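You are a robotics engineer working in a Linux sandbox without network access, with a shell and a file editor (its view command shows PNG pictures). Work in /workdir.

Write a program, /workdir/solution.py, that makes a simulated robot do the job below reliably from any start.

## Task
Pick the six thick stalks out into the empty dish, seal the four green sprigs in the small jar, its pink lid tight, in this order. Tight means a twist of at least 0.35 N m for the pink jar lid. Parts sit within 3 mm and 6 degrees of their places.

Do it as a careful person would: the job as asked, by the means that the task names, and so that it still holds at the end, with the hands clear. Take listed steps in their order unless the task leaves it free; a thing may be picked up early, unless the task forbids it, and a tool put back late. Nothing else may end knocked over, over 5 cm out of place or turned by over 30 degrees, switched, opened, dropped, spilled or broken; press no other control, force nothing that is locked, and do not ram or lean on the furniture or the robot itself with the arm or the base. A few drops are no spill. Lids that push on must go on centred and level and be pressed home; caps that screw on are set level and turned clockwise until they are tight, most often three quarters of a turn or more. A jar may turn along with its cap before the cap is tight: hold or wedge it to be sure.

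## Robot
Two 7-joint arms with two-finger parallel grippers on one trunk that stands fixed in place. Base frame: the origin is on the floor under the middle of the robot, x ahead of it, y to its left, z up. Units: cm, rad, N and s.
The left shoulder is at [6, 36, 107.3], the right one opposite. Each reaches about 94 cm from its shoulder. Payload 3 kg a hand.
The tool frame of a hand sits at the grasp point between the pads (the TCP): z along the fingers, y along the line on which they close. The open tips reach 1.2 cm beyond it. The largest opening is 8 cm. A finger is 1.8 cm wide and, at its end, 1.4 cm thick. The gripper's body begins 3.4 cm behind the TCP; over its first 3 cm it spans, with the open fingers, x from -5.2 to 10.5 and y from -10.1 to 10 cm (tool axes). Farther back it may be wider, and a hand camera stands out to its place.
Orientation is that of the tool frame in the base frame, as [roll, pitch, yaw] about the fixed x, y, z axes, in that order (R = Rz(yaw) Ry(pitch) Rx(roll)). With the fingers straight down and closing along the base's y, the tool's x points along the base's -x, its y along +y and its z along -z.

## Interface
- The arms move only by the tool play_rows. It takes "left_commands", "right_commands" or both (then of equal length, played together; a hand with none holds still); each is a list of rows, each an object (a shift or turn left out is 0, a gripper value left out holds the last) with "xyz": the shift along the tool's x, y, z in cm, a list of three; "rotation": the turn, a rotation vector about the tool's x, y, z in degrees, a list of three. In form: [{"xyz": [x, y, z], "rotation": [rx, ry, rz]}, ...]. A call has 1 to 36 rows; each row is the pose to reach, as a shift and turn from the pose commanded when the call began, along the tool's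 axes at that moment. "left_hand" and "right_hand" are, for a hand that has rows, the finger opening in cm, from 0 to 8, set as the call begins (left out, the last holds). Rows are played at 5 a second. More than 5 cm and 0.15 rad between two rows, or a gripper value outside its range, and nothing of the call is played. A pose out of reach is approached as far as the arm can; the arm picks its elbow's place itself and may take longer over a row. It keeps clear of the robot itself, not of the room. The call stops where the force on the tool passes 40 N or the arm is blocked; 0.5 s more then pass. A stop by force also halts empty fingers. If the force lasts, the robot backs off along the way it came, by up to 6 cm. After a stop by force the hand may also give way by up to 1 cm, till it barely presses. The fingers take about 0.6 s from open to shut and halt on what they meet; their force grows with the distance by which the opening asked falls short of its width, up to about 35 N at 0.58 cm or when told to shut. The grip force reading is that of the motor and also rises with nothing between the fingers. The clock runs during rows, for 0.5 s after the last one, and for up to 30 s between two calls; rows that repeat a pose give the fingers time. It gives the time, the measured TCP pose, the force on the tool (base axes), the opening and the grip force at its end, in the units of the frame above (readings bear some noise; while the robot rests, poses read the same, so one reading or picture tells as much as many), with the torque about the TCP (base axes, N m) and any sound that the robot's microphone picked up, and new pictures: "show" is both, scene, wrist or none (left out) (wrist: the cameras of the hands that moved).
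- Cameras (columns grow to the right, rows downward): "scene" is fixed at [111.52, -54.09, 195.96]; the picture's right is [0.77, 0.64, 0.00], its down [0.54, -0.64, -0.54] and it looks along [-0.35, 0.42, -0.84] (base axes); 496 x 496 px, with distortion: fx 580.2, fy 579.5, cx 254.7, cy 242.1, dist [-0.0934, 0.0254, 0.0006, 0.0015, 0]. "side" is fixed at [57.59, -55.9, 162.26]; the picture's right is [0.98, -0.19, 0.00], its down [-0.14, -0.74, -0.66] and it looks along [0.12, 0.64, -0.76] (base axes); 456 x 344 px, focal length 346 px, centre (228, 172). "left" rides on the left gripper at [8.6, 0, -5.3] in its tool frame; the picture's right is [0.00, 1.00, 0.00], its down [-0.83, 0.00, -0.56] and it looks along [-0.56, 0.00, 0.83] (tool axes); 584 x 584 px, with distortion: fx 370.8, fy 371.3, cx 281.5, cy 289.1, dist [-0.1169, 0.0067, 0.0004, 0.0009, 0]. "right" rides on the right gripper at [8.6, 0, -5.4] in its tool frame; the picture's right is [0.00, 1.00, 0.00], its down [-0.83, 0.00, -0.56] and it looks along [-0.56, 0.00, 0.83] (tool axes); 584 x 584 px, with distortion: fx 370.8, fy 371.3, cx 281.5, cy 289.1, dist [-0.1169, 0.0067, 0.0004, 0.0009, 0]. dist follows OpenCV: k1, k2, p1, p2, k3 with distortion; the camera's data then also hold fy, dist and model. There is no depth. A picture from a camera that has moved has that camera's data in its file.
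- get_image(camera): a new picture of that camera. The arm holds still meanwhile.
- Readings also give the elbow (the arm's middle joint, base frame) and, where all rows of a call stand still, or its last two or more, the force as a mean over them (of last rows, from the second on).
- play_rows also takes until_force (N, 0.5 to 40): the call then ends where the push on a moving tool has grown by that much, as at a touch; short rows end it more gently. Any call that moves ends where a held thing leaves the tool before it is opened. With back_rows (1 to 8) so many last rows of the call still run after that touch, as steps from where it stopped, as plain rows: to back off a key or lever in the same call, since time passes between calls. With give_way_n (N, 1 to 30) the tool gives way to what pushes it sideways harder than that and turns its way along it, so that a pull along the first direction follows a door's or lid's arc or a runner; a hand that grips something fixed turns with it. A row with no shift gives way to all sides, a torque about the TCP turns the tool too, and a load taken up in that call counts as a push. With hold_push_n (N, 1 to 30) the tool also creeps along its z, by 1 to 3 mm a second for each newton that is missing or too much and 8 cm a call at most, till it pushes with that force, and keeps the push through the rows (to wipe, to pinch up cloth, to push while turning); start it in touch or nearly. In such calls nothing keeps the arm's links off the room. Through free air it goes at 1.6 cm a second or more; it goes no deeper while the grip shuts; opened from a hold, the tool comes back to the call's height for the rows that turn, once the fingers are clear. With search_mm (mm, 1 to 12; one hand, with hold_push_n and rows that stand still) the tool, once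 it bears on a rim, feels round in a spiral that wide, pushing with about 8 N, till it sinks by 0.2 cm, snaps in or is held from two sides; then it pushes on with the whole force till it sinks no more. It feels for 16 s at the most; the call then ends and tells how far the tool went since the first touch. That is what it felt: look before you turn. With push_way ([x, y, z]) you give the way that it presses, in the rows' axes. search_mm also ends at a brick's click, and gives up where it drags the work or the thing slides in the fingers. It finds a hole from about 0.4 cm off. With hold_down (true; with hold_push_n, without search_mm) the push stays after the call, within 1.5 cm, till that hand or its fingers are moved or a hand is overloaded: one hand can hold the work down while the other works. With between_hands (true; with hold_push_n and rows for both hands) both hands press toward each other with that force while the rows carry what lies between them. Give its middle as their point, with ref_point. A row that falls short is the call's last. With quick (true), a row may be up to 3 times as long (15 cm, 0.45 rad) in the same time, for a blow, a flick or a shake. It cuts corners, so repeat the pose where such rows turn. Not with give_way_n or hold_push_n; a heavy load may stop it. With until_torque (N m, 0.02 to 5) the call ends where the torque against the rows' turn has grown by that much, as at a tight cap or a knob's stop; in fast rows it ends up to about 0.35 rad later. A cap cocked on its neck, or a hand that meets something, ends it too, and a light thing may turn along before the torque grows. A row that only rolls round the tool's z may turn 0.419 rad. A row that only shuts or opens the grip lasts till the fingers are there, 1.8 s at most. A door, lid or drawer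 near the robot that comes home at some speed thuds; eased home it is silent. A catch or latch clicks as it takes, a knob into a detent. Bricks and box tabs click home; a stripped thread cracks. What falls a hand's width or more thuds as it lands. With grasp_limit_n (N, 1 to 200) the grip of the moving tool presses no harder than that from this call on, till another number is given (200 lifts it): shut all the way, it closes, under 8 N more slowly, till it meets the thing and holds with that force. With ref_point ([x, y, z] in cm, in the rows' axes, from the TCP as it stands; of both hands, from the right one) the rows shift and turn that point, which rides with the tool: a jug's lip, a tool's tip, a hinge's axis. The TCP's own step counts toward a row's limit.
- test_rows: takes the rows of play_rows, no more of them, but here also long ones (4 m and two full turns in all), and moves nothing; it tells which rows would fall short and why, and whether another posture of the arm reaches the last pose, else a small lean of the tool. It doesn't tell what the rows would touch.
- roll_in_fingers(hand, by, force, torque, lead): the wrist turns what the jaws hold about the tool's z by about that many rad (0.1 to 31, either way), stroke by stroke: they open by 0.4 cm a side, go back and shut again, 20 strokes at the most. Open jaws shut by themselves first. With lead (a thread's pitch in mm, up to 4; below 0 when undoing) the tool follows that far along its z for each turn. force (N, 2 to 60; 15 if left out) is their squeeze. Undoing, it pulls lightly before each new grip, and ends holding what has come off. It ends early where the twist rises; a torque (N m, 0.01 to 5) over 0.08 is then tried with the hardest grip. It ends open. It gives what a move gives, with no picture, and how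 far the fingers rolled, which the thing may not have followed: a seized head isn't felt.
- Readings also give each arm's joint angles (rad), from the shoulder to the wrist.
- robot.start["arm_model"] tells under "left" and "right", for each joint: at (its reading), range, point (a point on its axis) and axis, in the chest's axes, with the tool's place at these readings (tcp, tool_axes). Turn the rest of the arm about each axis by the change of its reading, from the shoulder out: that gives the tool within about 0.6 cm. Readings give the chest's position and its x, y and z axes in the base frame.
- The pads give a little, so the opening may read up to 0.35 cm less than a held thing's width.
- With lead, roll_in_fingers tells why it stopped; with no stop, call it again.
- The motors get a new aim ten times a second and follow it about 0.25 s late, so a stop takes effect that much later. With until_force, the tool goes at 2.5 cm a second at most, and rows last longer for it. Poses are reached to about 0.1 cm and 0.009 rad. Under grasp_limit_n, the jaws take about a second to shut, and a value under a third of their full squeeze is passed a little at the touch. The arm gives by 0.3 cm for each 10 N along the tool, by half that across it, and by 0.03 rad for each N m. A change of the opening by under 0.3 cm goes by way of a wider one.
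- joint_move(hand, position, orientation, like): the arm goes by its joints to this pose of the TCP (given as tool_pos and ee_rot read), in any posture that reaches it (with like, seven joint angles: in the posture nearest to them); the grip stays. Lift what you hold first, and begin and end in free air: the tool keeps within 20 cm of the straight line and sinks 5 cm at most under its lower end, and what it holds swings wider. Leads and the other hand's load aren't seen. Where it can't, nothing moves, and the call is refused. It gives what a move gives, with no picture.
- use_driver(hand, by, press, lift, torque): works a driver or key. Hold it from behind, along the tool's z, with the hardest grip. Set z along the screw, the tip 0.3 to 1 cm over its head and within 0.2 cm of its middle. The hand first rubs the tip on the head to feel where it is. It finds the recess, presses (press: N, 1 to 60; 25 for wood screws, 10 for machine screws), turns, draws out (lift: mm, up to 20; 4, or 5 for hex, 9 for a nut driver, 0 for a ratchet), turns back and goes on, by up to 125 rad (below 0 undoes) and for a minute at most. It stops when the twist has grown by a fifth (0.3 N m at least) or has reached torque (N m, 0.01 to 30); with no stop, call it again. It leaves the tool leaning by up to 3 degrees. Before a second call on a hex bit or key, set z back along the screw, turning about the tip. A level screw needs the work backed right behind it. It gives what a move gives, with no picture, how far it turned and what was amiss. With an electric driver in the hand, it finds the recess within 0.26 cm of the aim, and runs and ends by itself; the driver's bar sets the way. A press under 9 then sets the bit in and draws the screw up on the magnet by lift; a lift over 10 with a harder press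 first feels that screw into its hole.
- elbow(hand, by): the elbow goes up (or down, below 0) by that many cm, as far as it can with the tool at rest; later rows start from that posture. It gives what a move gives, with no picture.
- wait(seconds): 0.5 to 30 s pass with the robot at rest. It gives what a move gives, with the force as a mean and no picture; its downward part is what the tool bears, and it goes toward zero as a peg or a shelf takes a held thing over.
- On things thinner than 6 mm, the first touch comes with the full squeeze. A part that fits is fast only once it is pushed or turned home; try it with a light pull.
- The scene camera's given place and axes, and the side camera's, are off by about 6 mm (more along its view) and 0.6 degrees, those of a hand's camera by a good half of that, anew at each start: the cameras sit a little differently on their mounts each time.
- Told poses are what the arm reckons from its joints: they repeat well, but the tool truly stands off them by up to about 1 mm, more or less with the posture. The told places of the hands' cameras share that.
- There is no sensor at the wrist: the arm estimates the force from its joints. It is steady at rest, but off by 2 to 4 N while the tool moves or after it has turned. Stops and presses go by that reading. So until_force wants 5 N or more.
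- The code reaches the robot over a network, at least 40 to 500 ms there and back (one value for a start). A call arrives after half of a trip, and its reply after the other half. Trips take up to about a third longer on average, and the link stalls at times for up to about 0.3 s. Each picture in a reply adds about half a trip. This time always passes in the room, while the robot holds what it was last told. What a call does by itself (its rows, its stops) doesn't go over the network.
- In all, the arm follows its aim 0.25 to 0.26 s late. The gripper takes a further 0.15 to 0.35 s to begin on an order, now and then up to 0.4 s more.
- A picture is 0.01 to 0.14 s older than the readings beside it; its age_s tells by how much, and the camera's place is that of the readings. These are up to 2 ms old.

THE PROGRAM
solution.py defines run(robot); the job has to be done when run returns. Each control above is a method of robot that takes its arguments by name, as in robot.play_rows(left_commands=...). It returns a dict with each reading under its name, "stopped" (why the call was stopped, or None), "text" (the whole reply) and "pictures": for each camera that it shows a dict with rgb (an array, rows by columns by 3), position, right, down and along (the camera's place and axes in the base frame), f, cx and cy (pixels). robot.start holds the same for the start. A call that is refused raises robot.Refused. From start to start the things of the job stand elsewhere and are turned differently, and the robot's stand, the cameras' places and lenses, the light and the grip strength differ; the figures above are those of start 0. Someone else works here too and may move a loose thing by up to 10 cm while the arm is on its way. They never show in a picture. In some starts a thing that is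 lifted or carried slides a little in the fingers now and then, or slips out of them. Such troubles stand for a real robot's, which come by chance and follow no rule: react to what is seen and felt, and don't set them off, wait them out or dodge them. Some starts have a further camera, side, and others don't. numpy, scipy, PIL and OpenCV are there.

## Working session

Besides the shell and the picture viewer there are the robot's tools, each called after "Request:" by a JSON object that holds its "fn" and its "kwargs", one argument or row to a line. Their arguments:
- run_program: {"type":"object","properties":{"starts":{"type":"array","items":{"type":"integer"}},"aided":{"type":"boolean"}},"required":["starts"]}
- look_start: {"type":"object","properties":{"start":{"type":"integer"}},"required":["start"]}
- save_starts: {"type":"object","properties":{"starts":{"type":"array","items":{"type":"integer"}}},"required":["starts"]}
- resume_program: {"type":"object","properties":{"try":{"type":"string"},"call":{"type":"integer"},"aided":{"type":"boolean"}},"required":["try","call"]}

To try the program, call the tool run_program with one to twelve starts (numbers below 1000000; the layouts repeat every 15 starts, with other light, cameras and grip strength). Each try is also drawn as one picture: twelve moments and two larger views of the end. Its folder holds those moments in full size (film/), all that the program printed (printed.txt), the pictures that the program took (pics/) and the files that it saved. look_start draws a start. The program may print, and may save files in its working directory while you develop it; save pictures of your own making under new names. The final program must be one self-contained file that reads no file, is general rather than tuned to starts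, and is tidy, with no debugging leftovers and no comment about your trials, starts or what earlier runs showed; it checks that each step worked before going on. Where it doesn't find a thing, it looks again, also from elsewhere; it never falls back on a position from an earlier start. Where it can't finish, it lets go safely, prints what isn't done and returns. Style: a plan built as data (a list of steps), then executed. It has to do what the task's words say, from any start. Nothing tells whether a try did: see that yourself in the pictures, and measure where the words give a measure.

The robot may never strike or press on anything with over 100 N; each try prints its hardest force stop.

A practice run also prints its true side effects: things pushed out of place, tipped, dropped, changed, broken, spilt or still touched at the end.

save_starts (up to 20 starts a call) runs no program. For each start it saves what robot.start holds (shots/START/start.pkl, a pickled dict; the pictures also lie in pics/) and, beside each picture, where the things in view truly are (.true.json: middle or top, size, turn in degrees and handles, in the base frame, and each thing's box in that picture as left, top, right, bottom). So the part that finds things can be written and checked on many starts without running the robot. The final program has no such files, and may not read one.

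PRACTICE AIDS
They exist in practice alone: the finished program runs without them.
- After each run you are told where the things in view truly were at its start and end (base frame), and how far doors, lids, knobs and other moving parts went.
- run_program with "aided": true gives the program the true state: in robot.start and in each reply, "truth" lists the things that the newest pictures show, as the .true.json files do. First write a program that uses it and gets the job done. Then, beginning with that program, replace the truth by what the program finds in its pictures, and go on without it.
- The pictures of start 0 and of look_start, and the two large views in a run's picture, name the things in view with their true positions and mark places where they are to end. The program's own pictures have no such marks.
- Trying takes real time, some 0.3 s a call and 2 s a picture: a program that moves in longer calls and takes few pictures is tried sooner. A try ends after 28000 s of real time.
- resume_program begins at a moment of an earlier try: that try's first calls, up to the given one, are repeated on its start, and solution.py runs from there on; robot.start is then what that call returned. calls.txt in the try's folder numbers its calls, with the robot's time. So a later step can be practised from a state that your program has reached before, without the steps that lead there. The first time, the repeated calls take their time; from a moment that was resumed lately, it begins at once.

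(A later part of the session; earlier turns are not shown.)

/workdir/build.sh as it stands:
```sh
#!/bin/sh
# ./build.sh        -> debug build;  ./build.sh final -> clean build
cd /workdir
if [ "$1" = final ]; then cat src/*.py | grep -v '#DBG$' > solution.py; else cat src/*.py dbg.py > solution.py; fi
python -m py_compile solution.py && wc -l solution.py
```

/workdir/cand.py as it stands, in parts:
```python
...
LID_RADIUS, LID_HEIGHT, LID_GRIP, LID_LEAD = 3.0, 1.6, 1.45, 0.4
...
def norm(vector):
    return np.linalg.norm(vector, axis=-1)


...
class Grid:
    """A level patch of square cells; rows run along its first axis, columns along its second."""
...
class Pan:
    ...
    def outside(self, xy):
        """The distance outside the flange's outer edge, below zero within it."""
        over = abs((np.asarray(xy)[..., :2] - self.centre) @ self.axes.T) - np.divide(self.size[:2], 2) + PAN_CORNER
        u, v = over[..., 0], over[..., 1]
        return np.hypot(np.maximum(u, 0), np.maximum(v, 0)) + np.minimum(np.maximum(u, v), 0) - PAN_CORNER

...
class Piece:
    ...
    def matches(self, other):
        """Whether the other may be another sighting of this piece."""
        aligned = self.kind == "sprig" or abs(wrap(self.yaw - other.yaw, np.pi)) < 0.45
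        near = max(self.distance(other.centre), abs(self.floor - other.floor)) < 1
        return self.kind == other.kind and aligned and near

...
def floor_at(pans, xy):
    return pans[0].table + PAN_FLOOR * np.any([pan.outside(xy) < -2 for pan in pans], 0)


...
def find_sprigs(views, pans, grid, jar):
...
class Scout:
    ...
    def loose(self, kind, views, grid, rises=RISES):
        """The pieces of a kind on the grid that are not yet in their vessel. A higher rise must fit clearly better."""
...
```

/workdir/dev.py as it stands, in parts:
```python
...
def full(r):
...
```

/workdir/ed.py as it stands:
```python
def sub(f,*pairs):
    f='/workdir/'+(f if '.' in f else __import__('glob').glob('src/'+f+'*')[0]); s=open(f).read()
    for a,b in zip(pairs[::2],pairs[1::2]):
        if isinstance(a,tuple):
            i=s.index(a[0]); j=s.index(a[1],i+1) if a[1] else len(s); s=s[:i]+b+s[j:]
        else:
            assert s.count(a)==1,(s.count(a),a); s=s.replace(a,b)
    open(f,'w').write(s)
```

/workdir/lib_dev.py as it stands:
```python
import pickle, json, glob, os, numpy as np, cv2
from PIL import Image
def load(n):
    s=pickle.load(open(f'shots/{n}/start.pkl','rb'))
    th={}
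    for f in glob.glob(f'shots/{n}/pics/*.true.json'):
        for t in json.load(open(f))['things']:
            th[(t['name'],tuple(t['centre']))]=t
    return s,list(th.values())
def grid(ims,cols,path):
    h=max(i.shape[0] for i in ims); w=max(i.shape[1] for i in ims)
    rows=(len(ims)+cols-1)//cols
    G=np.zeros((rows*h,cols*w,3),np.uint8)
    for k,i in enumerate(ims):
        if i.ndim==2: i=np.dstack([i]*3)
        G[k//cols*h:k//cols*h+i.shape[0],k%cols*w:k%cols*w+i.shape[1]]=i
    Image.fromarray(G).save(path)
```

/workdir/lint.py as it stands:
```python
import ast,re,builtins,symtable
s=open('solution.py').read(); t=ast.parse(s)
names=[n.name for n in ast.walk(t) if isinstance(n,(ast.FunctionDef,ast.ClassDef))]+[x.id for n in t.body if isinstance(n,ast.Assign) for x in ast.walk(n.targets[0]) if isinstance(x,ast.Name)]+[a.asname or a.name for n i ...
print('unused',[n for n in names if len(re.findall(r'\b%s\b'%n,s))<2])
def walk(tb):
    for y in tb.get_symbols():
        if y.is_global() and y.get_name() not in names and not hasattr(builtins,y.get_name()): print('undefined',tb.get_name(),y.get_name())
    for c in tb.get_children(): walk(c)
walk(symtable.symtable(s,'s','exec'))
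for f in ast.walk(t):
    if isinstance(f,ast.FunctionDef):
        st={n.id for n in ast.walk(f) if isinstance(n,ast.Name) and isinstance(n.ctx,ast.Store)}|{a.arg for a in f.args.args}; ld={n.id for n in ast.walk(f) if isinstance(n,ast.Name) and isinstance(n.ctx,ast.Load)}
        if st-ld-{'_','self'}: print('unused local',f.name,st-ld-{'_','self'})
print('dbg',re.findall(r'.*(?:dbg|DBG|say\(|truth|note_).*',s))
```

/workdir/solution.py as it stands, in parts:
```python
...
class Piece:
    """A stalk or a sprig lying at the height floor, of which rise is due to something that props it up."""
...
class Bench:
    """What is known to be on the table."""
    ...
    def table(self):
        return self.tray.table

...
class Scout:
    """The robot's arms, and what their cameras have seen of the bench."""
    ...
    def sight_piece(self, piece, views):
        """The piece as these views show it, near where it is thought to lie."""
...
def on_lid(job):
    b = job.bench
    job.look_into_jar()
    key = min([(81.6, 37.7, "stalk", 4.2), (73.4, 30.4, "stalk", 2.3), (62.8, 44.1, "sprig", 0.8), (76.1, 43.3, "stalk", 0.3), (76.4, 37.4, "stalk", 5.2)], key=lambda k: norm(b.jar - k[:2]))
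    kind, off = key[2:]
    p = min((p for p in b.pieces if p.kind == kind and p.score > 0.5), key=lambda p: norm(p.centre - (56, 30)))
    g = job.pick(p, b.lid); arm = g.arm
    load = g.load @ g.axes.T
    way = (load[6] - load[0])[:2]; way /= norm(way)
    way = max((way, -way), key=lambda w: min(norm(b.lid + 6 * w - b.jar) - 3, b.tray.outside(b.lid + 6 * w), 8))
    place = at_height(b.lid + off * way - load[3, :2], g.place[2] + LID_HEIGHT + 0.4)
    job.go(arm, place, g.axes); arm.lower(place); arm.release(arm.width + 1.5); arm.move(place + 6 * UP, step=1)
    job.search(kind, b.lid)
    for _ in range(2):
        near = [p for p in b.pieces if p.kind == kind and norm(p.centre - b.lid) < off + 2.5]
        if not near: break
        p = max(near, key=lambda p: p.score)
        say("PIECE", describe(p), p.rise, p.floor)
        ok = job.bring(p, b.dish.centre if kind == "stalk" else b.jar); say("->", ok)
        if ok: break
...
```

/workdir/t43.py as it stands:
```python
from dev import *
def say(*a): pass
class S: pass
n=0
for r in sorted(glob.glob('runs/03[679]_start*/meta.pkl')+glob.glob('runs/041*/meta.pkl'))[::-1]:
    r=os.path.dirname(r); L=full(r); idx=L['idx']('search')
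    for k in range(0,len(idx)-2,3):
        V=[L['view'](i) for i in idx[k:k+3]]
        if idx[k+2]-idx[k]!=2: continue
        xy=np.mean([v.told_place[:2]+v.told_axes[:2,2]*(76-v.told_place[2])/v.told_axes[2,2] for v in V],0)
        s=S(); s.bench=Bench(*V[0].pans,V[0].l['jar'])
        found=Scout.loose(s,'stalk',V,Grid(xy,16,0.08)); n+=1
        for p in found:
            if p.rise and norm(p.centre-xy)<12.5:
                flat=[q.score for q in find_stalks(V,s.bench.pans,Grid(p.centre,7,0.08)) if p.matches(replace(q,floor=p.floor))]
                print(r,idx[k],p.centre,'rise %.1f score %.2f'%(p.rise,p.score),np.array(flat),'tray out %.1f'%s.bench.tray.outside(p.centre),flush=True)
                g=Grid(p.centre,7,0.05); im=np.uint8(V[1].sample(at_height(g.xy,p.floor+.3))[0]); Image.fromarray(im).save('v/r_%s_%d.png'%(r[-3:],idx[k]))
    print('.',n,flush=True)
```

View /workdir/v.png

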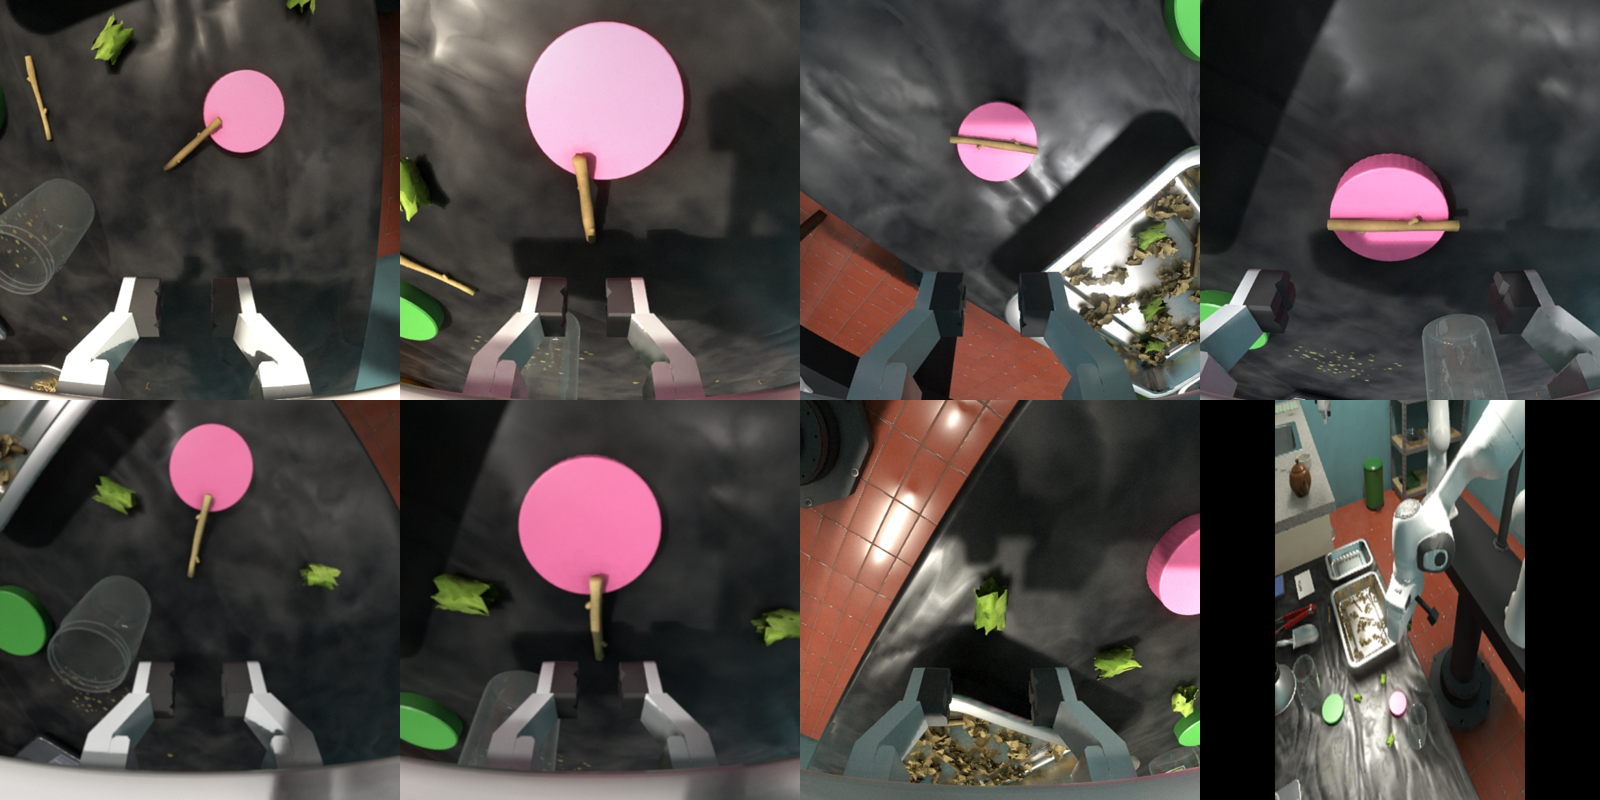

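```bash
cd /workdir && pkill -f t43.py; cp src_042/* src/ && python - <<'EOF'
from ed import sub
sub('a',"LID_RADIUS, LID_HEIGHT, LID_GRIP, LID_LEAD = 3.0, 1.6, 1.45, 0.4\n","LID_RADIUS, LID_HEIGHT, LID_GRIP, LID_LEAD = 3.0, 1.6, 1.45, 0.4\nON_LID = LID_HEIGHT + 0.1\n")
sub('e',
'def find_stalks(views, pans, grid, rim=None):','def find_stalks(views, pans, grid, rim=None, rise=0.0):',
'if rim else (~mirror, 0)','if rim else (~mirror, rise)',
'(0.55 if rim else 0.06)','(0.55 if height else 0.06)',
'else float(floor_at(pans, centre))\n        stalk','else float(floor_at(pans, centre)) + rise\n        stalk')
sub('g',
('    def loose(self, kind, views, grid):','        for pan in bench.pans:\n            around'),
'''    def loose(self, kind, views, grid, raised=True):
        """The pieces of a kind on the grid that are not yet in their vessel; if raised, also those lying on a lid."""
        bench = self.bench
        if kind == "sprig":
            sprigs = find_sprigs(views, bench.pans, grid, bench.jar)
            for sprig in sprigs:
                if raised and bench.lid is not None and norm(sprig.centre - bench.lid) < LID_RADIUS:
                    sprig.floor += ON_LID
            return sprigs
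        stalks = find_stalks(views, bench.pans, grid)
        for stalk in find_stalks(views, bench.pans, grid, rise=ON_LID) if raised else []:
            flat = max((other.score for other in stalks if other.matches(replace(stalk, floor=other.floor))), default=0)
            if stalk.score > flat - 0.1 and min(pan.outside(stalk.centre) for pan in bench.pans) > 0:
                stalks.append(stalk)
''',
'''self.loose("stalk", views, fine) +''','''self.loose("stalk", views, fine, again > 0) +''',
'''        found = [other for other in self.loose(piece.kind, views, Grid(piece.centre, 7, 0.06, piece.yaw))
                 if piece.matches(other)]
''','''        grid, raised = Grid(piece.centre, 7, 0.06, piece.yaw), piece.floor > self.bench.table + 1
        found = [other for other in self.loose(piece.kind, views, grid, raised) if piece.matches(other)]
''')
EOF
cat > t44.py <<'EOF'
from dev import *
def say(*a): pass
for r in sorted(glob.glob('runs/03[679]_start*/meta.pkl')+glob.glob('runs/04[13]*/meta.pkl'))[::-1]:
    r=os.path.dirname(r); L=full(r); idx=L['idx']('search')
    sets=[idx[k:k+3] for k in range(0,len(idx)-2,3) if idx[k+2]-idx[k]==2][:3]
    if '043_start193' in r: sets+=[s['views'] for s in L['sight'][2:]]
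    for ix in sets:
        V=[L['view'](i) for i in ix]
        xy=np.mean([v.told_place[:2]+v.told_axes[:2,2]*(76-v.told_place[2])/v.told_axes[2,2] for v in V],0)
        P=V[0].pans
        for p in find_stalks(V,P,Grid(xy,14,0.08),rise=ON_LID):
            if norm(p.centre-xy)<12.5 and min(q.outside(p.centre) for q in P)>0:
                flat=[q.score for q in find_stalks(V,P,Grid(p.centre,7,0.08)) if p.matches(replace(q,floor=p.floor))]
                print(r,ix[0],len(ix),p.centre,'score %.2f'%p.score,np.array(flat),flush=True)
EOF
timeout 70 python t44.py
```

```text
runs/043_start200 28 3 [68.68 35.25] score 0.56 [0.63]
runs/043_start198 28 3 [66.76 37.7 ] score 0.84 [0.74 0.47]
runs/043_start193 28 3 [67.77 31.3 ] score 0.88 []
runs/043_start193 32 2 [67.79 31.31] score 0.89 [0.2  0.19]
runs/043_start193 32 8 [67.76 31.3 ] score 0.87 []
runs/039_start180 37 3 [ 85.79 -15.19] score 0.60 [0.9]
runs/039_start173 27 3 [79.67 -5.11] score 0.75 [0.88 0.29]
runs/037_start168 35 3 [54.96 43.87] score 0.71 [1.]
runs/037_start164 39 3 [72.1  33.41] score 0.71 [0.95]
runs/036_start160 29 3 [60.13  1.18] score 0.65 [0.99]
runs/036_start160 35 3 [60.1   1.17] score 0.64 [1.]
runs/036_start157 28 3 [65.12 36.04] score 0.78 [0.99]
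runs/036_start154 41 3 [58.2   0.22] score 0.75 [0.79]
runs/036_start152 36 3 [51.61 26.67] score 0.62 [0.95]
runs/036_start149 33 3 [81.43 16.75] score 0.71 [0.98]
```

```bash
cd /workdir && python - <<'EOF'
from ed import sub
sub('g','stalk.score > flat - 0.1','stalk.score > flat + 0.25')
EOF
sed -n '/^def on_lid/,$p' solution.py | sed 's/(81.6, 37.7, "stalk", 4.2)/(81.6, 37.7, "stalk", 2.2)/; s/(76.4, 37.4, "stalk", 5.2)/(76.4, 37.4, "sprig", 0.5)/' > addon.py; ./build.sh; cat addon.py >> solution.py; grep -c "sprig\", 0.5" solution.py
```

```text
2038 solution.py
1
```

Request:
{"fn": "run_program", "kwargs": {
  "starts": [200,193,198],
  "aided": true
}}

```text
start 200: the program ran to its end; ended at 169 s after 79 calls; force stops 0; side effects: none; picture: runs/044_start200/film.png
truly, at the start (base frame, cm): empty steel dish middle [69.0, -22.3, 77.5], turned 97.0 degrees; thick stalk middle [79.4, 28.3, 76.3], turned -100.0 degrees; thick stalk middle [65.1, 26.2, 76.3], turned -161.0 degrees; thick stalk middle [71.0, -3.0, 76.6], turned 40.0 degrees; thick stalk middle [62.6, 0.9, 76.6], turned -107.0 degrees; thick stalk middle [70.5, 3.2, 76.6], turned 18.0 degrees; thick stalk middle [54.6, 12.8, 76.3], turned -107.0 degrees; sample jar middle [81.6, 37.7, 80.4], turned -6.0 degrees; green sprig middle [71.9, 26.4, 76.9], turned -142.0 degrees; green sprig middle [83.9, 13.1, 76.9], turned 171.0 degrees; green sprig middle [58.2, 26.7, 76.9], turned 69.0 degrees; green sprig middle [82.8, 1.7, 76.9], turned 94.0 degrees; pink jar lid middle [64.2, 33.9, 76.8], turned -97.0 degrees; batch card middle [88.5, -25.0, 76.1], turned -87.0 degrees; teapot middle [81.0, -58.0, 95.7], turned -80.0 degrees; teapot lid middle [81.0, -58.3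, 101.4], turned -80.0 degrees
truly, at the end (base frame, cm): empty steel dish middle [69.0, -22.3, 77.5], turned 97.0 degrees; thick stalk middle [79.4, 28.3, 76.3], turned -100.0 degrees; thick stalk middle [66.5, 34.2, 77.9], turned -161.0 degrees; thick stalk middle [71.0, -3.0, 76.6], turned 40.0 degrees; thick stalk middle [62.6, 0.9, 76.6], turned -107.0 degrees; thick stalk middle [70.5, 3.2, 76.6], turned 18.0 degrees; thick stalk middle [54.6, 12.8, 76.3], turned -107.0 degrees; sample jar middle [81.6, 37.7, 80.4], turned -6.0 degrees; green sprig middle [71.9, 26.4, 76.9], turned -142.0 degrees; green sprig middle [83.9, 13.1, 76.9], turned 171.0 degrees; green sprig middle [58.2, 26.7, 76.9], turned 69.0 degrees; green sprig middle [82.8, 1.7, 76.9], turned 94.0 degrees; pink jar lid middle [64.2, 33.9, 76.8], turned -97.0 degrees; teapot lid middle [81.0, -58.3, 101.4], turned -80.0 degrees; teapot middle [81.0, -58.0, 95.7], turned -80.0 degrees; teacup middle [76.0, -78.0, 94.1], turned -110.0 degrees
truly, parts that move: kettle switch turns from 0 (shut) to 14 (open) degrees: 0 at the start, 0 to 0 on the way, 0 at the end
AttributeError: 'Piece' object has no attribute 'rise' | real 219s cpu 29s pics 31

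start 193: the program ran to its end; ended at 175 s after 79 calls; force stops 0; side effects: none; picture: runs/044_start193/film.png
truly, at the start (base frame, cm): empty steel dish middle [69.0, -22.2, 77.5], turned -88.0 degrees; thick stalk middle [82.6, 14.8, 76.3], turned -114.0 degrees; thick stalk middle [58.1, 27.2, 76.3], turned 124.0 degrees; thick stalk middle [71.2, -5.6, 76.6], turned 161.0 degrees; thick stalk middle [55.1, -10.3, 76.3], turned -90.0 degrees; thick stalk middle [54.1, 7.1, 76.3], turned 72.0 degrees; thick stalk middle [73.3, 8.0, 76.6], turned -123.0 degrees; sample jar middle [76.1, 43.3, 80.4], turned -87.0 degrees; green sprig middle [70.9, 14.9, 77.2], turned -19.0 degrees; green sprig middle [61.8, -1.0, 77.2], turned -61.0 degrees; green sprig middle [82.2, 6.3, 76.9], turned -73.0 degrees; green sprig middle [65.7, 5.9, 77.2], turned 5.0 degrees; pink jar lid middle [67.8, 31.1, 76.8], turned -63.0 degrees; teapot lid middle [81.0, -58.3, 101.4], turned -80.0 degrees; picking tray middle [67.5, 6.0, 78.2], turned 0.0 degrees; teapot middle [81.0, -58.0, 95.7], turned -80.0 degrees
truly, at the end (base frame, cm): empty steel dish middle [69.0, -22.2, 77.5], turned -88.0 degrees; thick stalk middle [82.6, 14.8, 76.3], turned -114.0 degrees; thick stalk middle [67.6, 31.3, 77.9], turned 123.0 degrees; thick stalk middle [71.2, -5.6, 76.6], turned 161.0 degrees; thick stalk middle [55.1, -10.3, 76.3], turned -90.0 degrees; thick stalk middle [54.1, 7.1, 76.3], turned 72.0 degrees; thick stalk middle [73.3, 8.0, 76.6], turned -123.0 degrees; sample jar middle [76.1, 43.3, 80.4], turned -87.0 degrees; green sprig middle [70.9, 14.9, 77.2], turned -19.0 degrees; green sprig middle [61.8, -1.0, 77.2], turned -61.0 degrees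; green sprig middle [82.2, 6.3, 76.9], turned -73.0 degrees; green sprig middle [65.7, 5.9, 77.2], turned 5.0 degrees; pink jar lid middle [67.8, 31.1, 76.8], turned -63.0 degrees; teapot lid middle [81.0, -58.3, 101.4], turned -80.0 degrees; small screw lid middle [86.0, 26.0, 76.7], turned -90.0 degrees; teapot middle [81.0, -58.0, 95.7], turned -80.0 degrees
AttributeError: 'Piece' object has no attribute 'rise' | real 217s cpu 27s pics 31

start 198: the program ran to its end; ended at 231 s after 111 calls; force stops 0; side effects: none; picture: runs/044_start198/film.png
truly, at the start (base frame, cm): empty steel dish middle [62.0, -18.4, 77.5], turned 2.0 degrees; thick stalk middle [74.6, 11.6, 76.6], turned 108.0 degrees; thick stalk middle [73.2, 20.4, 76.6], turned 113.0 degrees; thick stalk middle [64.5, 0.4, 76.6], turned 167.0 degrees; thick stalk middle [54.5, 5.3, 76.3], turned -87.0 degrees; thick stalk middle [55.0, 43.9, 76.3], turned 37.0 degrees; thick stalk middle [63.5, 11.1, 76.6], turned -126.0 degrees; sample jar middle [76.4, 37.4, 80.4], turned -4.0 degrees; green sprig middle [82.9, 21.3, 76.9], turned -131.0 degrees; green sprig middle [61.3, 47.4, 76.9], turned 130.0 degrees; green sprig middle [69.3, 31.0, 76.9], turned -68.0 degrees; green sprig middle [53.6, 15.2, 76.9], turned -110.0 degrees; pink jar lid middle [62.7, 34.7, 76.8], turned -89.0 degrees; picking tray middle [67.5, 11.0, 78.2], turned 0.0 degrees
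truly, at the end (base frame, cm): empty steel dish middle [62.0, -18.4, 77.5], turned 2.0 degrees; thick stalk middle [74.6, 11.6, 76.6], turned 108.0 degrees; thick stalk middle [73.2, 20.4, 76.6], turned 113.0 degrees; thick stalk middle [64.5, 0.4, 76.6], turned 167.0 degrees; thick stalk middle [54.5, 5.3, 76.3], turned -87.0 degrees; thick stalk middle [55.0, 43.9, 76.3], turned 37.0 degrees; thick stalk middle [63.5, 11.1, 76.6], turned -126.0 degrees; sample jar middle [72.6, 44.6, 80.4], turned 6.0 degrees; green sprig middle [82.9, 21.3, 76.9], turned -131.0 degrees; green sprig middle [61.3, 47.4, 76.9], turned 130.0 degrees; green sprig middle [62.5, 35.1, 78.5], turned -73.0 degrees; green sprig middle [53.6, 15.2, 76.9], turned -110.0 degrees; pink jar lid middle [62.7, 34.7, 76.8], turned -89.0 degrees; teapot lid middle [81.1, -53.3, 101.4], turned -80.0 degrees; teapot middle [81.0, -53.0, 95.7], turned -80.0 degrees; teacup middle [76.0, -73.0, 94.1], turned -110.0 degrees
AttributeError: 'Piece' object has no attribute 'rise' | real 300s cpu 30s pics 43
```

```bash
cd /workdir && for s in 200 193 198; do echo == $s; sed -n '/search/,$p' runs/044_start$s/log.txt | grep -v "   tray\|   dish" | cut -c1-130; done
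```

```text
== 200
 168 search [64.16 33.87] 1 st0.21@66.7,34.4(-0.3,-0.15,0) st0.93@66.6,34.2(-0.1,0.03,0)
Traceback (most recent call last):
  File "solution.py", line 2033, in run
    try: _run(robot)
         ~~~~^^^^^^^
  File "solution.py", line 1980, in run
    step(job, **arguments)
    ~~~~^^^^^^^^^^^^^^^^^^
  File "solution.py", line 2056, in on_lid
    say("PIECE", describe(p), p.rise, p.floor)
                              ^^^^^^
AttributeError: 'Piece' object has no attribute 'rise'
== 193
 174 search [67.82 31.11] 1 st0.88@67.6,31.4(0.1,-0.07,0)
Traceback (most recent call last):
  File "solution.py", line 2033, in run
    try: _run(robot)
         ~~~~^^^^^^^
  File "solution.py", line 1980, in run
    step(job, **arguments)
    ~~~~^^^^^^^^^^^^^^^^^^
  File "solution.py", line 2056, in on_lid
    say("PIECE", describe(p), p.rise, p.floor)
                              ^^^^^^
AttributeError: 'Piece' object has no attribute 'rise'
== 198
 230 search [62.69 34.66] 1 sp0.79@62.5,35.2(-0.1,0.03,0)
Traceback (most recent call last):
  File "solution.py", line 2033, in run
    try: _run(robot)
         ~~~~^^^^^^^
  File "solution.py", line 1980, in run
    step(job, **arguments)
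    ~~~~^^^^^^^^^^^^^^^^^^
  File "solution.py", line 2056, in on_lid
    say("PIECE", describe(p), p.rise, p.floor)
                              ^^^^^^
AttributeError: 'Piece' object has no attribute 'rise'
```

```bash
cd /workdir && ls runs | tail -4 && sed -i 's/p.rise, //' addon.py && ./build.sh && cat addon.py >> solution.py && grep -n "\.rise" solution.py; diff -r src_042 src
```

```text
043_start203
044_start193
044_start198
044_start200
2038 solution.py
diff -r src_042/a_head.py src/a_head.py
23a24
> ON_LID = LID_HEIGHT + 0.1
diff -r src_042/e_small.py src/e_small.py
108c108
< def find_stalks(views, pans, grid, rim=None):
---
> def find_stalks(views, pans, grid, rim=None, rise=0.0):
115c115
<     allowed, height = (abs(rim.outside(grid.xy) + 0.7) < 1.3, rim.size[2]) if rim else (~mirror, 0)
---
>     allowed, height = (abs(rim.outside(grid.xy) + 0.7) < 1.3, rim.size[2]) if rim else (~mirror, rise)
127c127
<     while best.max() > (0.55 if rim else 0.06) and len(stalks) < 25:
---
>     while best.max() > (0.55 if height else 0.06) and len(stalks) < 25:
130c130
<         floor = rim.top + 0.1 if rim else float(floor_at(pans, centre))
---
>         floor = rim.top + 0.1 if rim else float(floor_at(pans, centre)) + rise
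diff -r src_042/g_look.py src/g_look.py
105c105
<         bench.pieces = self.loose("stalk", views, fine) + self.loose("sprig", views, medium)
---
>         bench.pieces = self.loose("stalk", views, fine, again > 0) + self.loose("sprig", views, medium)
135,136c135,136
<     def loose(self, kind, views, grid):
<         """The pieces of a kind on the grid that are not yet in their vessel."""
---
>     def loose(self, kind, views, grid, raised=True):
>         """The pieces of a kind on the grid that are not yet in their vessel; if raised, also those lying on a lid."""
139c139,143
<             return find_sprigs(views, bench.pans, grid, bench.jar)
---
>             sprigs = find_sprigs(views, bench.pans, grid, bench.jar)
>             for sprig in sprigs:
>                 if raised and bench.lid is not None and norm(sprig.centre - bench.lid) < LID_RADIUS:
>                     sprig.floor += ON_LID
>             return sprigs
140a145,148
>         for stalk in find_stalks(views, bench.pans, grid, rise=ON_LID) if raised else []:
>             flat = max((other.score for other in stalks if other.matches(replace(stalk, floor=other.floor))), default=0)
>             if stalk.score > flat + 0.25 and min(pan.outside(stalk.centre) for pan in bench.pans) > 0:
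>                 stalks.append(stalk)
215,216c223,224
<         found = [other for other in self.loose(piece.kind, views, Grid(piece.centre, 7, 0.06, piece.yaw))
<                  if piece.matches(other)]
---
>         grid, raised = Grid(piece.centre, 7, 0.06, piece.yaw), piece.floor > self.bench.table + 1
>         found = [other for other in self.loose(piece.kind, views, grid, raised) if piece.matches(other)]
```

Request:
{"fn": "run_program", "kwargs": {
  "starts": [200,193,198],
  "aided": true
}}

```text
start 200: the program ran to its end; ended at 140 s after 65 calls; force stops 0; side effects: none; picture: runs/045_start200/film.png
truly, at the start (base frame, cm): empty steel dish middle [69.0, -22.3, 77.5], turned 97.0 degrees; thick stalk middle [79.4, 28.3, 76.3], turned -100.0 degrees; thick stalk middle [65.1, 26.2, 76.3], turned -161.0 degrees; thick stalk middle [71.0, -3.0, 76.6], turned 40.0 degrees; thick stalk middle [62.6, 0.9, 76.6], turned -107.0 degrees; thick stalk middle [70.5, 3.2, 76.6], turned 18.0 degrees; thick stalk middle [54.6, 12.8, 76.3], turned -107.0 degrees; sample jar middle [81.6, 37.7, 80.4], turned -6.0 degrees; green sprig middle [71.9, 26.4, 76.9], turned -142.0 degrees; green sprig middle [83.9, 13.1, 76.9], turned 171.0 degrees; green sprig middle [58.2, 26.7, 76.9], turned 69.0 degrees; green sprig middle [82.8, 1.7, 76.9], turned 94.0 degrees; pink jar lid middle [64.2, 33.9, 76.8], turned -97.0 degrees; batch card middle [88.5, -25.0, 76.1], turned -87.0 degrees; teapot middle [81.0, -58.0, 95.7], turned -80.0 degrees; teapot lid middle [81.0, -58.3, 101.4], turned -80.0 degrees
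truly, at the end (base frame, cm): empty steel dish middle [69.0, -22.3, 77.5], turned 97.0 degrees; thick stalk middle [79.4, 28.3, 76.3], turned -100.0 degrees; thick stalk middle [63.6, 23.6, 76.3], turned -161.0 degrees; thick stalk middle [71.0, -3.0, 76.6], turned 40.0 degrees; thick stalk middle [62.6, 0.9, 76.6], turned -107.0 degrees; thick stalk middle [70.5, 3.2, 76.6], turned 18.0 degrees; thick stalk middle [54.6, 12.8, 76.3], turned -107.0 degrees; sample jar middle [81.6, 37.7, 80.4], turned -6.0 degrees; green sprig middle [71.9, 26.4, 76.9], turned -142.0 degrees; green sprig middle [83.9, 13.1, 76.9], turned 171.0 degrees; green sprig middle [58.2, 26.7, 76.9], turned 69.0 degrees; green sprig middle [82.8, 1.7, 76.9], turned 94.0 degrees; pink jar lid middle [64.2, 33.9, 76.8], turned -97.0 degrees; teapot lid middle [81.0, -58.3, 101.4], turned -80.0 degrees; picking tray middle [67.5, 6.0, 78.2], turned 0.0 degrees; small screw lid middle [86.0, 26.0, 76.7], turned -90.0 degrees
truly, parts that move: kettle switch turns from 0 (shut) to 14 (open) degrees: 0 at the start, 0 to 0 on the way, 0 at the end
Could not on lid: no stalk lies there.
Not done: on lid. | real 207s cpu 29s pics 28

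start 193: the program ran to its end; ended at 252 s after 111 calls; force stops 0; side effects: none; picture: runs/045_start193/film.png
truly, at the start (base frame, cm): empty steel dish middle [69.0, -22.2, 77.5], turned -88.0 degrees; thick stalk middle [82.6, 14.8, 76.3], turned -114.0 degrees; thick stalk middle [58.1, 27.2, 76.3], turned 124.0 degrees; thick stalk middle [71.2, -5.6, 76.6], turned 161.0 degrees; thick stalk middle [55.1, -10.3, 76.3], turned -90.0 degrees; thick stalk middle [54.1, 7.1, 76.3], turned 72.0 degrees; thick stalk middle [73.3, 8.0, 76.6], turned -123.0 degrees; sample jar middle [76.1, 43.3, 80.4], turned -87.0 degrees; green sprig middle [70.9, 14.9, 77.2], turned -19.0 degrees; green sprig middle [61.8, -1.0, 77.2], turned -61.0 degrees; green sprig middle [82.2, 6.3, 76.9], turned -73.0 degrees; green sprig middle [65.7, 5.9, 77.2], turned 5.0 degrees; pink jar lid middle [67.8, 31.1, 76.8], turned -63.0 degrees; teapot lid middle [81.0, -58.3, 101.4], turned -80.0 degrees; picking tray middle [67.5, 6.0, 78.2], turned 0.0 degrees; teapot middle [81.0, -58.0, 95.7], turned -80.0 degrees
truly, at the end (base frame, cm): empty steel dish middle [69.0, -22.2, 77.5], turned -88.0 degrees; thick stalk middle [82.6, 14.8, 76.3], turned -114.0 degrees; thick stalk middle [67.7, 31.3, 77.9], turned 123.0 degrees; thick stalk middle [71.2, -5.6, 76.6], turned 161.0 degrees; thick stalk middle [55.1, -10.3, 76.3], turned -90.0 degrees; thick stalk middle [54.1, 7.1, 76.3], turned 72.0 degrees; thick stalk middle [73.3, 8.0, 76.6], turned -123.0 degrees; sample jar middle [76.1, 43.3, 80.4], turned -87.0 degrees; green sprig middle [70.9, 14.9, 77.2], turned -19.0 degrees; green sprig middle [61.8, -1.0, 77.2], turned -61.0 degrees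; green sprig middle [82.2, 6.3, 76.9], turned -73.0 degrees; green sprig middle [65.7, 5.9, 77.2], turned 5.0 degrees; pink jar lid middle [67.8, 31.1, 76.8], turned -63.0 degrees; teapot lid middle [81.0, -58.3, 101.4], turned -80.0 degrees; small screw lid middle [86.0, 26.0, 76.7], turned -90.0 degrees; teapot middle [81.0, -58.0, 95.7], turned -80.0 degrees
 198 SETBACK no stalk lies there
 236 SETBACK no stalk lies there
Done. | real 366s cpu 42s pics 45

start 198: the program ran to its end; ended at 267 s after 124 calls; force stops 0; side effects: none; picture: runs/045_start198/film.png
truly, at the start (base frame, cm): empty steel dish middle [62.0, -18.4, 77.5], turned 2.0 degrees; thick stalk middle [74.6, 11.6, 76.6], turned 108.0 degrees; thick stalk middle [73.2, 20.4, 76.6], turned 113.0 degrees; thick stalk middle [64.5, 0.4, 76.6], turned 167.0 degrees; thick stalk middle [54.5, 5.3, 76.3], turned -87.0 degrees; thick stalk middle [55.0, 43.9, 76.3], turned 37.0 degrees; thick stalk middle [63.5, 11.1, 76.6], turned -126.0 degrees; sample jar middle [76.4, 37.4, 80.4], turned -4.0 degrees; green sprig middle [82.9, 21.3, 76.9], turned -131.0 degrees; green sprig middle [61.3, 47.4, 76.9], turned 130.0 degrees; green sprig middle [69.3, 31.0, 76.9], turned -68.0 degrees; green sprig middle [53.6, 15.2, 76.9], turned -110.0 degrees; pink jar lid middle [62.7, 34.7, 76.8], turned -89.0 degrees; picking tray middle [67.5, 11.0, 78.2], turned 0.0 degrees
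truly, at the end (base frame, cm): empty steel dish middle [62.0, -18.4, 77.5], turned 2.0 degrees; thick stalk middle [73.2, 20.4, 76.6], turned 113.0 degrees; thick stalk middle [64.5, 0.4, 76.6], turned 167.0 degrees; thick stalk middle [54.5, 5.3, 76.3], turned -87.0 degrees; thick stalk middle [55.0, 43.9, 76.3], turned 37.0 degrees; thick stalk middle [63.5, 11.1, 76.6], turned -126.0 degrees; sample jar middle [78.6, 41.5, 80.4], turned -4.0 degrees; green sprig middle [82.9, 21.3, 76.9], turned -131.0 degrees; green sprig middle [61.3, 47.4, 76.9], turned 130.0 degrees; green sprig middle [78.8, 41.5, 77.3], turned 29.0 degrees; green sprig middle [53.6, 15.2, 76.9], turned -110.0 degrees; pink jar lid middle [62.7, 34.7, 76.8], turned -89.0 degrees; small screw lid middle [86.0, 31.0, 76.7], turned -90.0 degrees; leaf crumb middle [90.0, 57.0, 76.1], turned -80.0 degrees; teapot lid middle [81.1, -53.3, 101.4], turned -80.0 degrees; open packing jar middle [92.5, 23.5, 81.2], turned -75.0 degrees
Done. | real 384s cpu 33s pics 45
```

```bash
cd /workdir && for s in 200 193 198; do echo == $s; sed -n '/search/,$p' runs/045_start$s/log.txt | grep -v "   tray\|   dish" | cut -c1-130; done
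```

```text
== 200
== 193
 176 search [67.83 31.09] 1 st0.88@67.7,31.4(0.1,-0.06,0)
 176 PIECE st0.88@67.7,31.4(0.1,-0.06,0) 77.74
 181 jar [76.13 43.27] 0.41 err [ 0.03 -0.03]
 189   sight st0.90@67.7,31.3(0.0,0.00,0)
 189   plan l sh0.0/0.0 sk0 lean[0. 0.] w1.6 c0.7
 198 SETBACK no stalk lies there
Looking again for a stalk: no stalk lies there.
 214 search [67.7  31.41] 1 st0.88@67.7,31.4(0.1,-0.06,0)
 214 -> False
 214 PIECE st0.88@67.7,31.4(0.1,-0.06,0) 77.74
 219 jar [76.13 43.31] 0.41 err [0.03 0.01]
 227   sight st0.90@67.7,31.3(0.0,-0.06,0)
 227   plan l sh0.0/0.0 sk0 lean[0. 0.] w1.6 c0.7
 236 SETBACK no stalk lies there
Looking again for a stalk: no stalk lies there.
 252 search [67.71 31.39] 1 st0.87@67.8,31.4(0.1,-0.12,0)
 252 -> False
Done.
== 198
 219 search [62.7  34.67] 1 sp0.78@62.6,35.2(-0.1,0.02,0)
 219 PIECE sp0.78@62.6,35.2(-0.1,0.02,0) 77.69
 222 jar [78.64 41.42] 0.40 err [ 0.04 -0.08]
 230   sight sp0.76@62.6,35.2(-0.1,-0.02,-16)
 230   plan l sh0.0/0.0 sk0 lean[0. 0.] w3.4 c0.2
 236   sight sp0.83@62.7,34.1(1.0,-0.22,-8)
 244   touch -0.03
 248   width 2.20 litter 0.00
 248   inward 0.93 25
 257   leaves 0.00
 261 jar [78.6  41.42] 0.38 err [-0.   -0.08]
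 267 -> True
Done.
```

```bash
cd /workdir && python - <<'EOF'
from ed import sub
sub('g',
'''    def loose(self, kind, views, grid, raised=True):
        """The pieces of a kind on the grid that are not yet in their vessel; if raised, also those lying on a lid."""
''','''    def loose(self, kind, views, grid, raised=True, lead=0.25):
        """The pieces of a kind on the grid that are not yet in their vessel.

        If raised, a piece may lie on a lid; a stalk must fit there better, by lead, than on the table.
        """
''',
'stalk.score > flat + 0.25','stalk.score > flat + lead',
'self.loose(piece.kind, views, grid, raised) if','self.loose(piece.kind, views, grid, raised, -np.inf) if')
EOF
cat > t45.py <<'EOF'
from dev import *
import dev
dev.say=lambda *a:None; dev.note_sighting=lambda *a:None; dev.describe=lambda p:''
for r,lid in(('045_start193',(67.8,31.1)),('045_start198',(62.7,34.7)),('043_start200',(64.2,33.9)),('041_start187',(66.3,27.6))):
    L=full(r)
    for s in L['sight'][:8]:
        V=[L['view'](i) for i in s['views']]; p=Piece(*s['piece'])
        j=Scout.__new__(Scout); j.bench=Bench(*V[-1].pans,V[-1].l['jar'],np.array(lid))
        q=j.sight_piece(p,V)
        flat=max((o.score for o in j.loose(p.kind,V,Grid(p.centre,7,.06,p.yaw),False) if o.matches(replace(q,floor=o.floor))),default=0)
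        print(r,p.kind,len(V),q.centre,'floor %.2f score %.2f flat %.2f'%(q.floor,q.score,flat))
EOF
timeout 100 python t45.py; ./build.sh final; python lint.py | grep -v "undefined top"; awk 'length>120' solution.py; grep -c "on_lid\|DBG\|say(" solution.py; cp solution.py final_046.py; rm -rf src_046; cp -r src src_046
```

```text
045_start193 stalk 2 [58.22 27.17] floor 76.04 score 0.92 flat 0.92
045_start193 stalk 8 [58.25 27.13] floor 76.04 score 0.85 flat 0.85
045_start193 stalk 2 [67.68 31.32] floor 77.74 score 0.90 flat 0.17
045_start193 stalk 8 [67.72 31.38] floor 77.74 score 0.88 flat 0.88
045_start193 stalk 2 [67.75 31.33] floor 77.74 score 0.90 flat 0.17
045_start193 stalk 8 [67.78 31.4 ] floor 77.74 score 0.88 flat 0.88
045_start198 sprig 2 [69.22 31.01] floor 75.99 score 0.91 flat 0.91
045_start198 sprig 2 [69.22 31.01] floor 75.99 score 0.91 flat 0.91
045_start198 sprig 8 [69.27 31.  ] floor 75.99 score 0.92 flat 0.92
045_start198 sprig 2 [62.56 35.16] floor 77.69 score 0.76 flat 0.76
045_start198 sprig 8 [62.68 34.11] floor 77.69 score 0.83 flat 0.83
043_start200 stalk 2 [65.02 26.2 ] floor 75.97 score 0.93 flat 0.93
043_start200 stalk 8 [65.1  26.16] floor 75.97 score 0.88 flat 0.88
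043_start200 stalk 3 [68.73 35.36] floor 75.97 score 0.76 flat 0.76
043_start200 stalk 9 [68.91 35.39] floor 75.97 score 0.51 flat 0.51
041_start187 sprig 2 [54.9   9.29] floor 76.10 score 0.92 flat 0.92
041_start187 stalk 2 [82.12 16.74] floor 76.10 score 0.95 flat 0.95
041_start187 stalk 8 [82.18 16.7 ] floor 76.10 score 0.96 flat 0.96
041_start187 sprig 2 [54.94  9.3 ] floor 76.10 score 0.92 flat 0.92
041_start187 sprig 8 [54.96  9.39] floor 76.10 score 0.92 flat 0.92
041_start187 sprig 2 [58.26 23.61] floor 76.10 score 0.92 flat 0.92
041_start187 sprig 8 [58.13 23.55] floor 76.10 score 0.89 flat 0.89
041_start187 sprig 2 [58.98 30.99] floor 76.10 score 0.93 flat 0.93
1950 solution.py
unused []
dbg []
0
```

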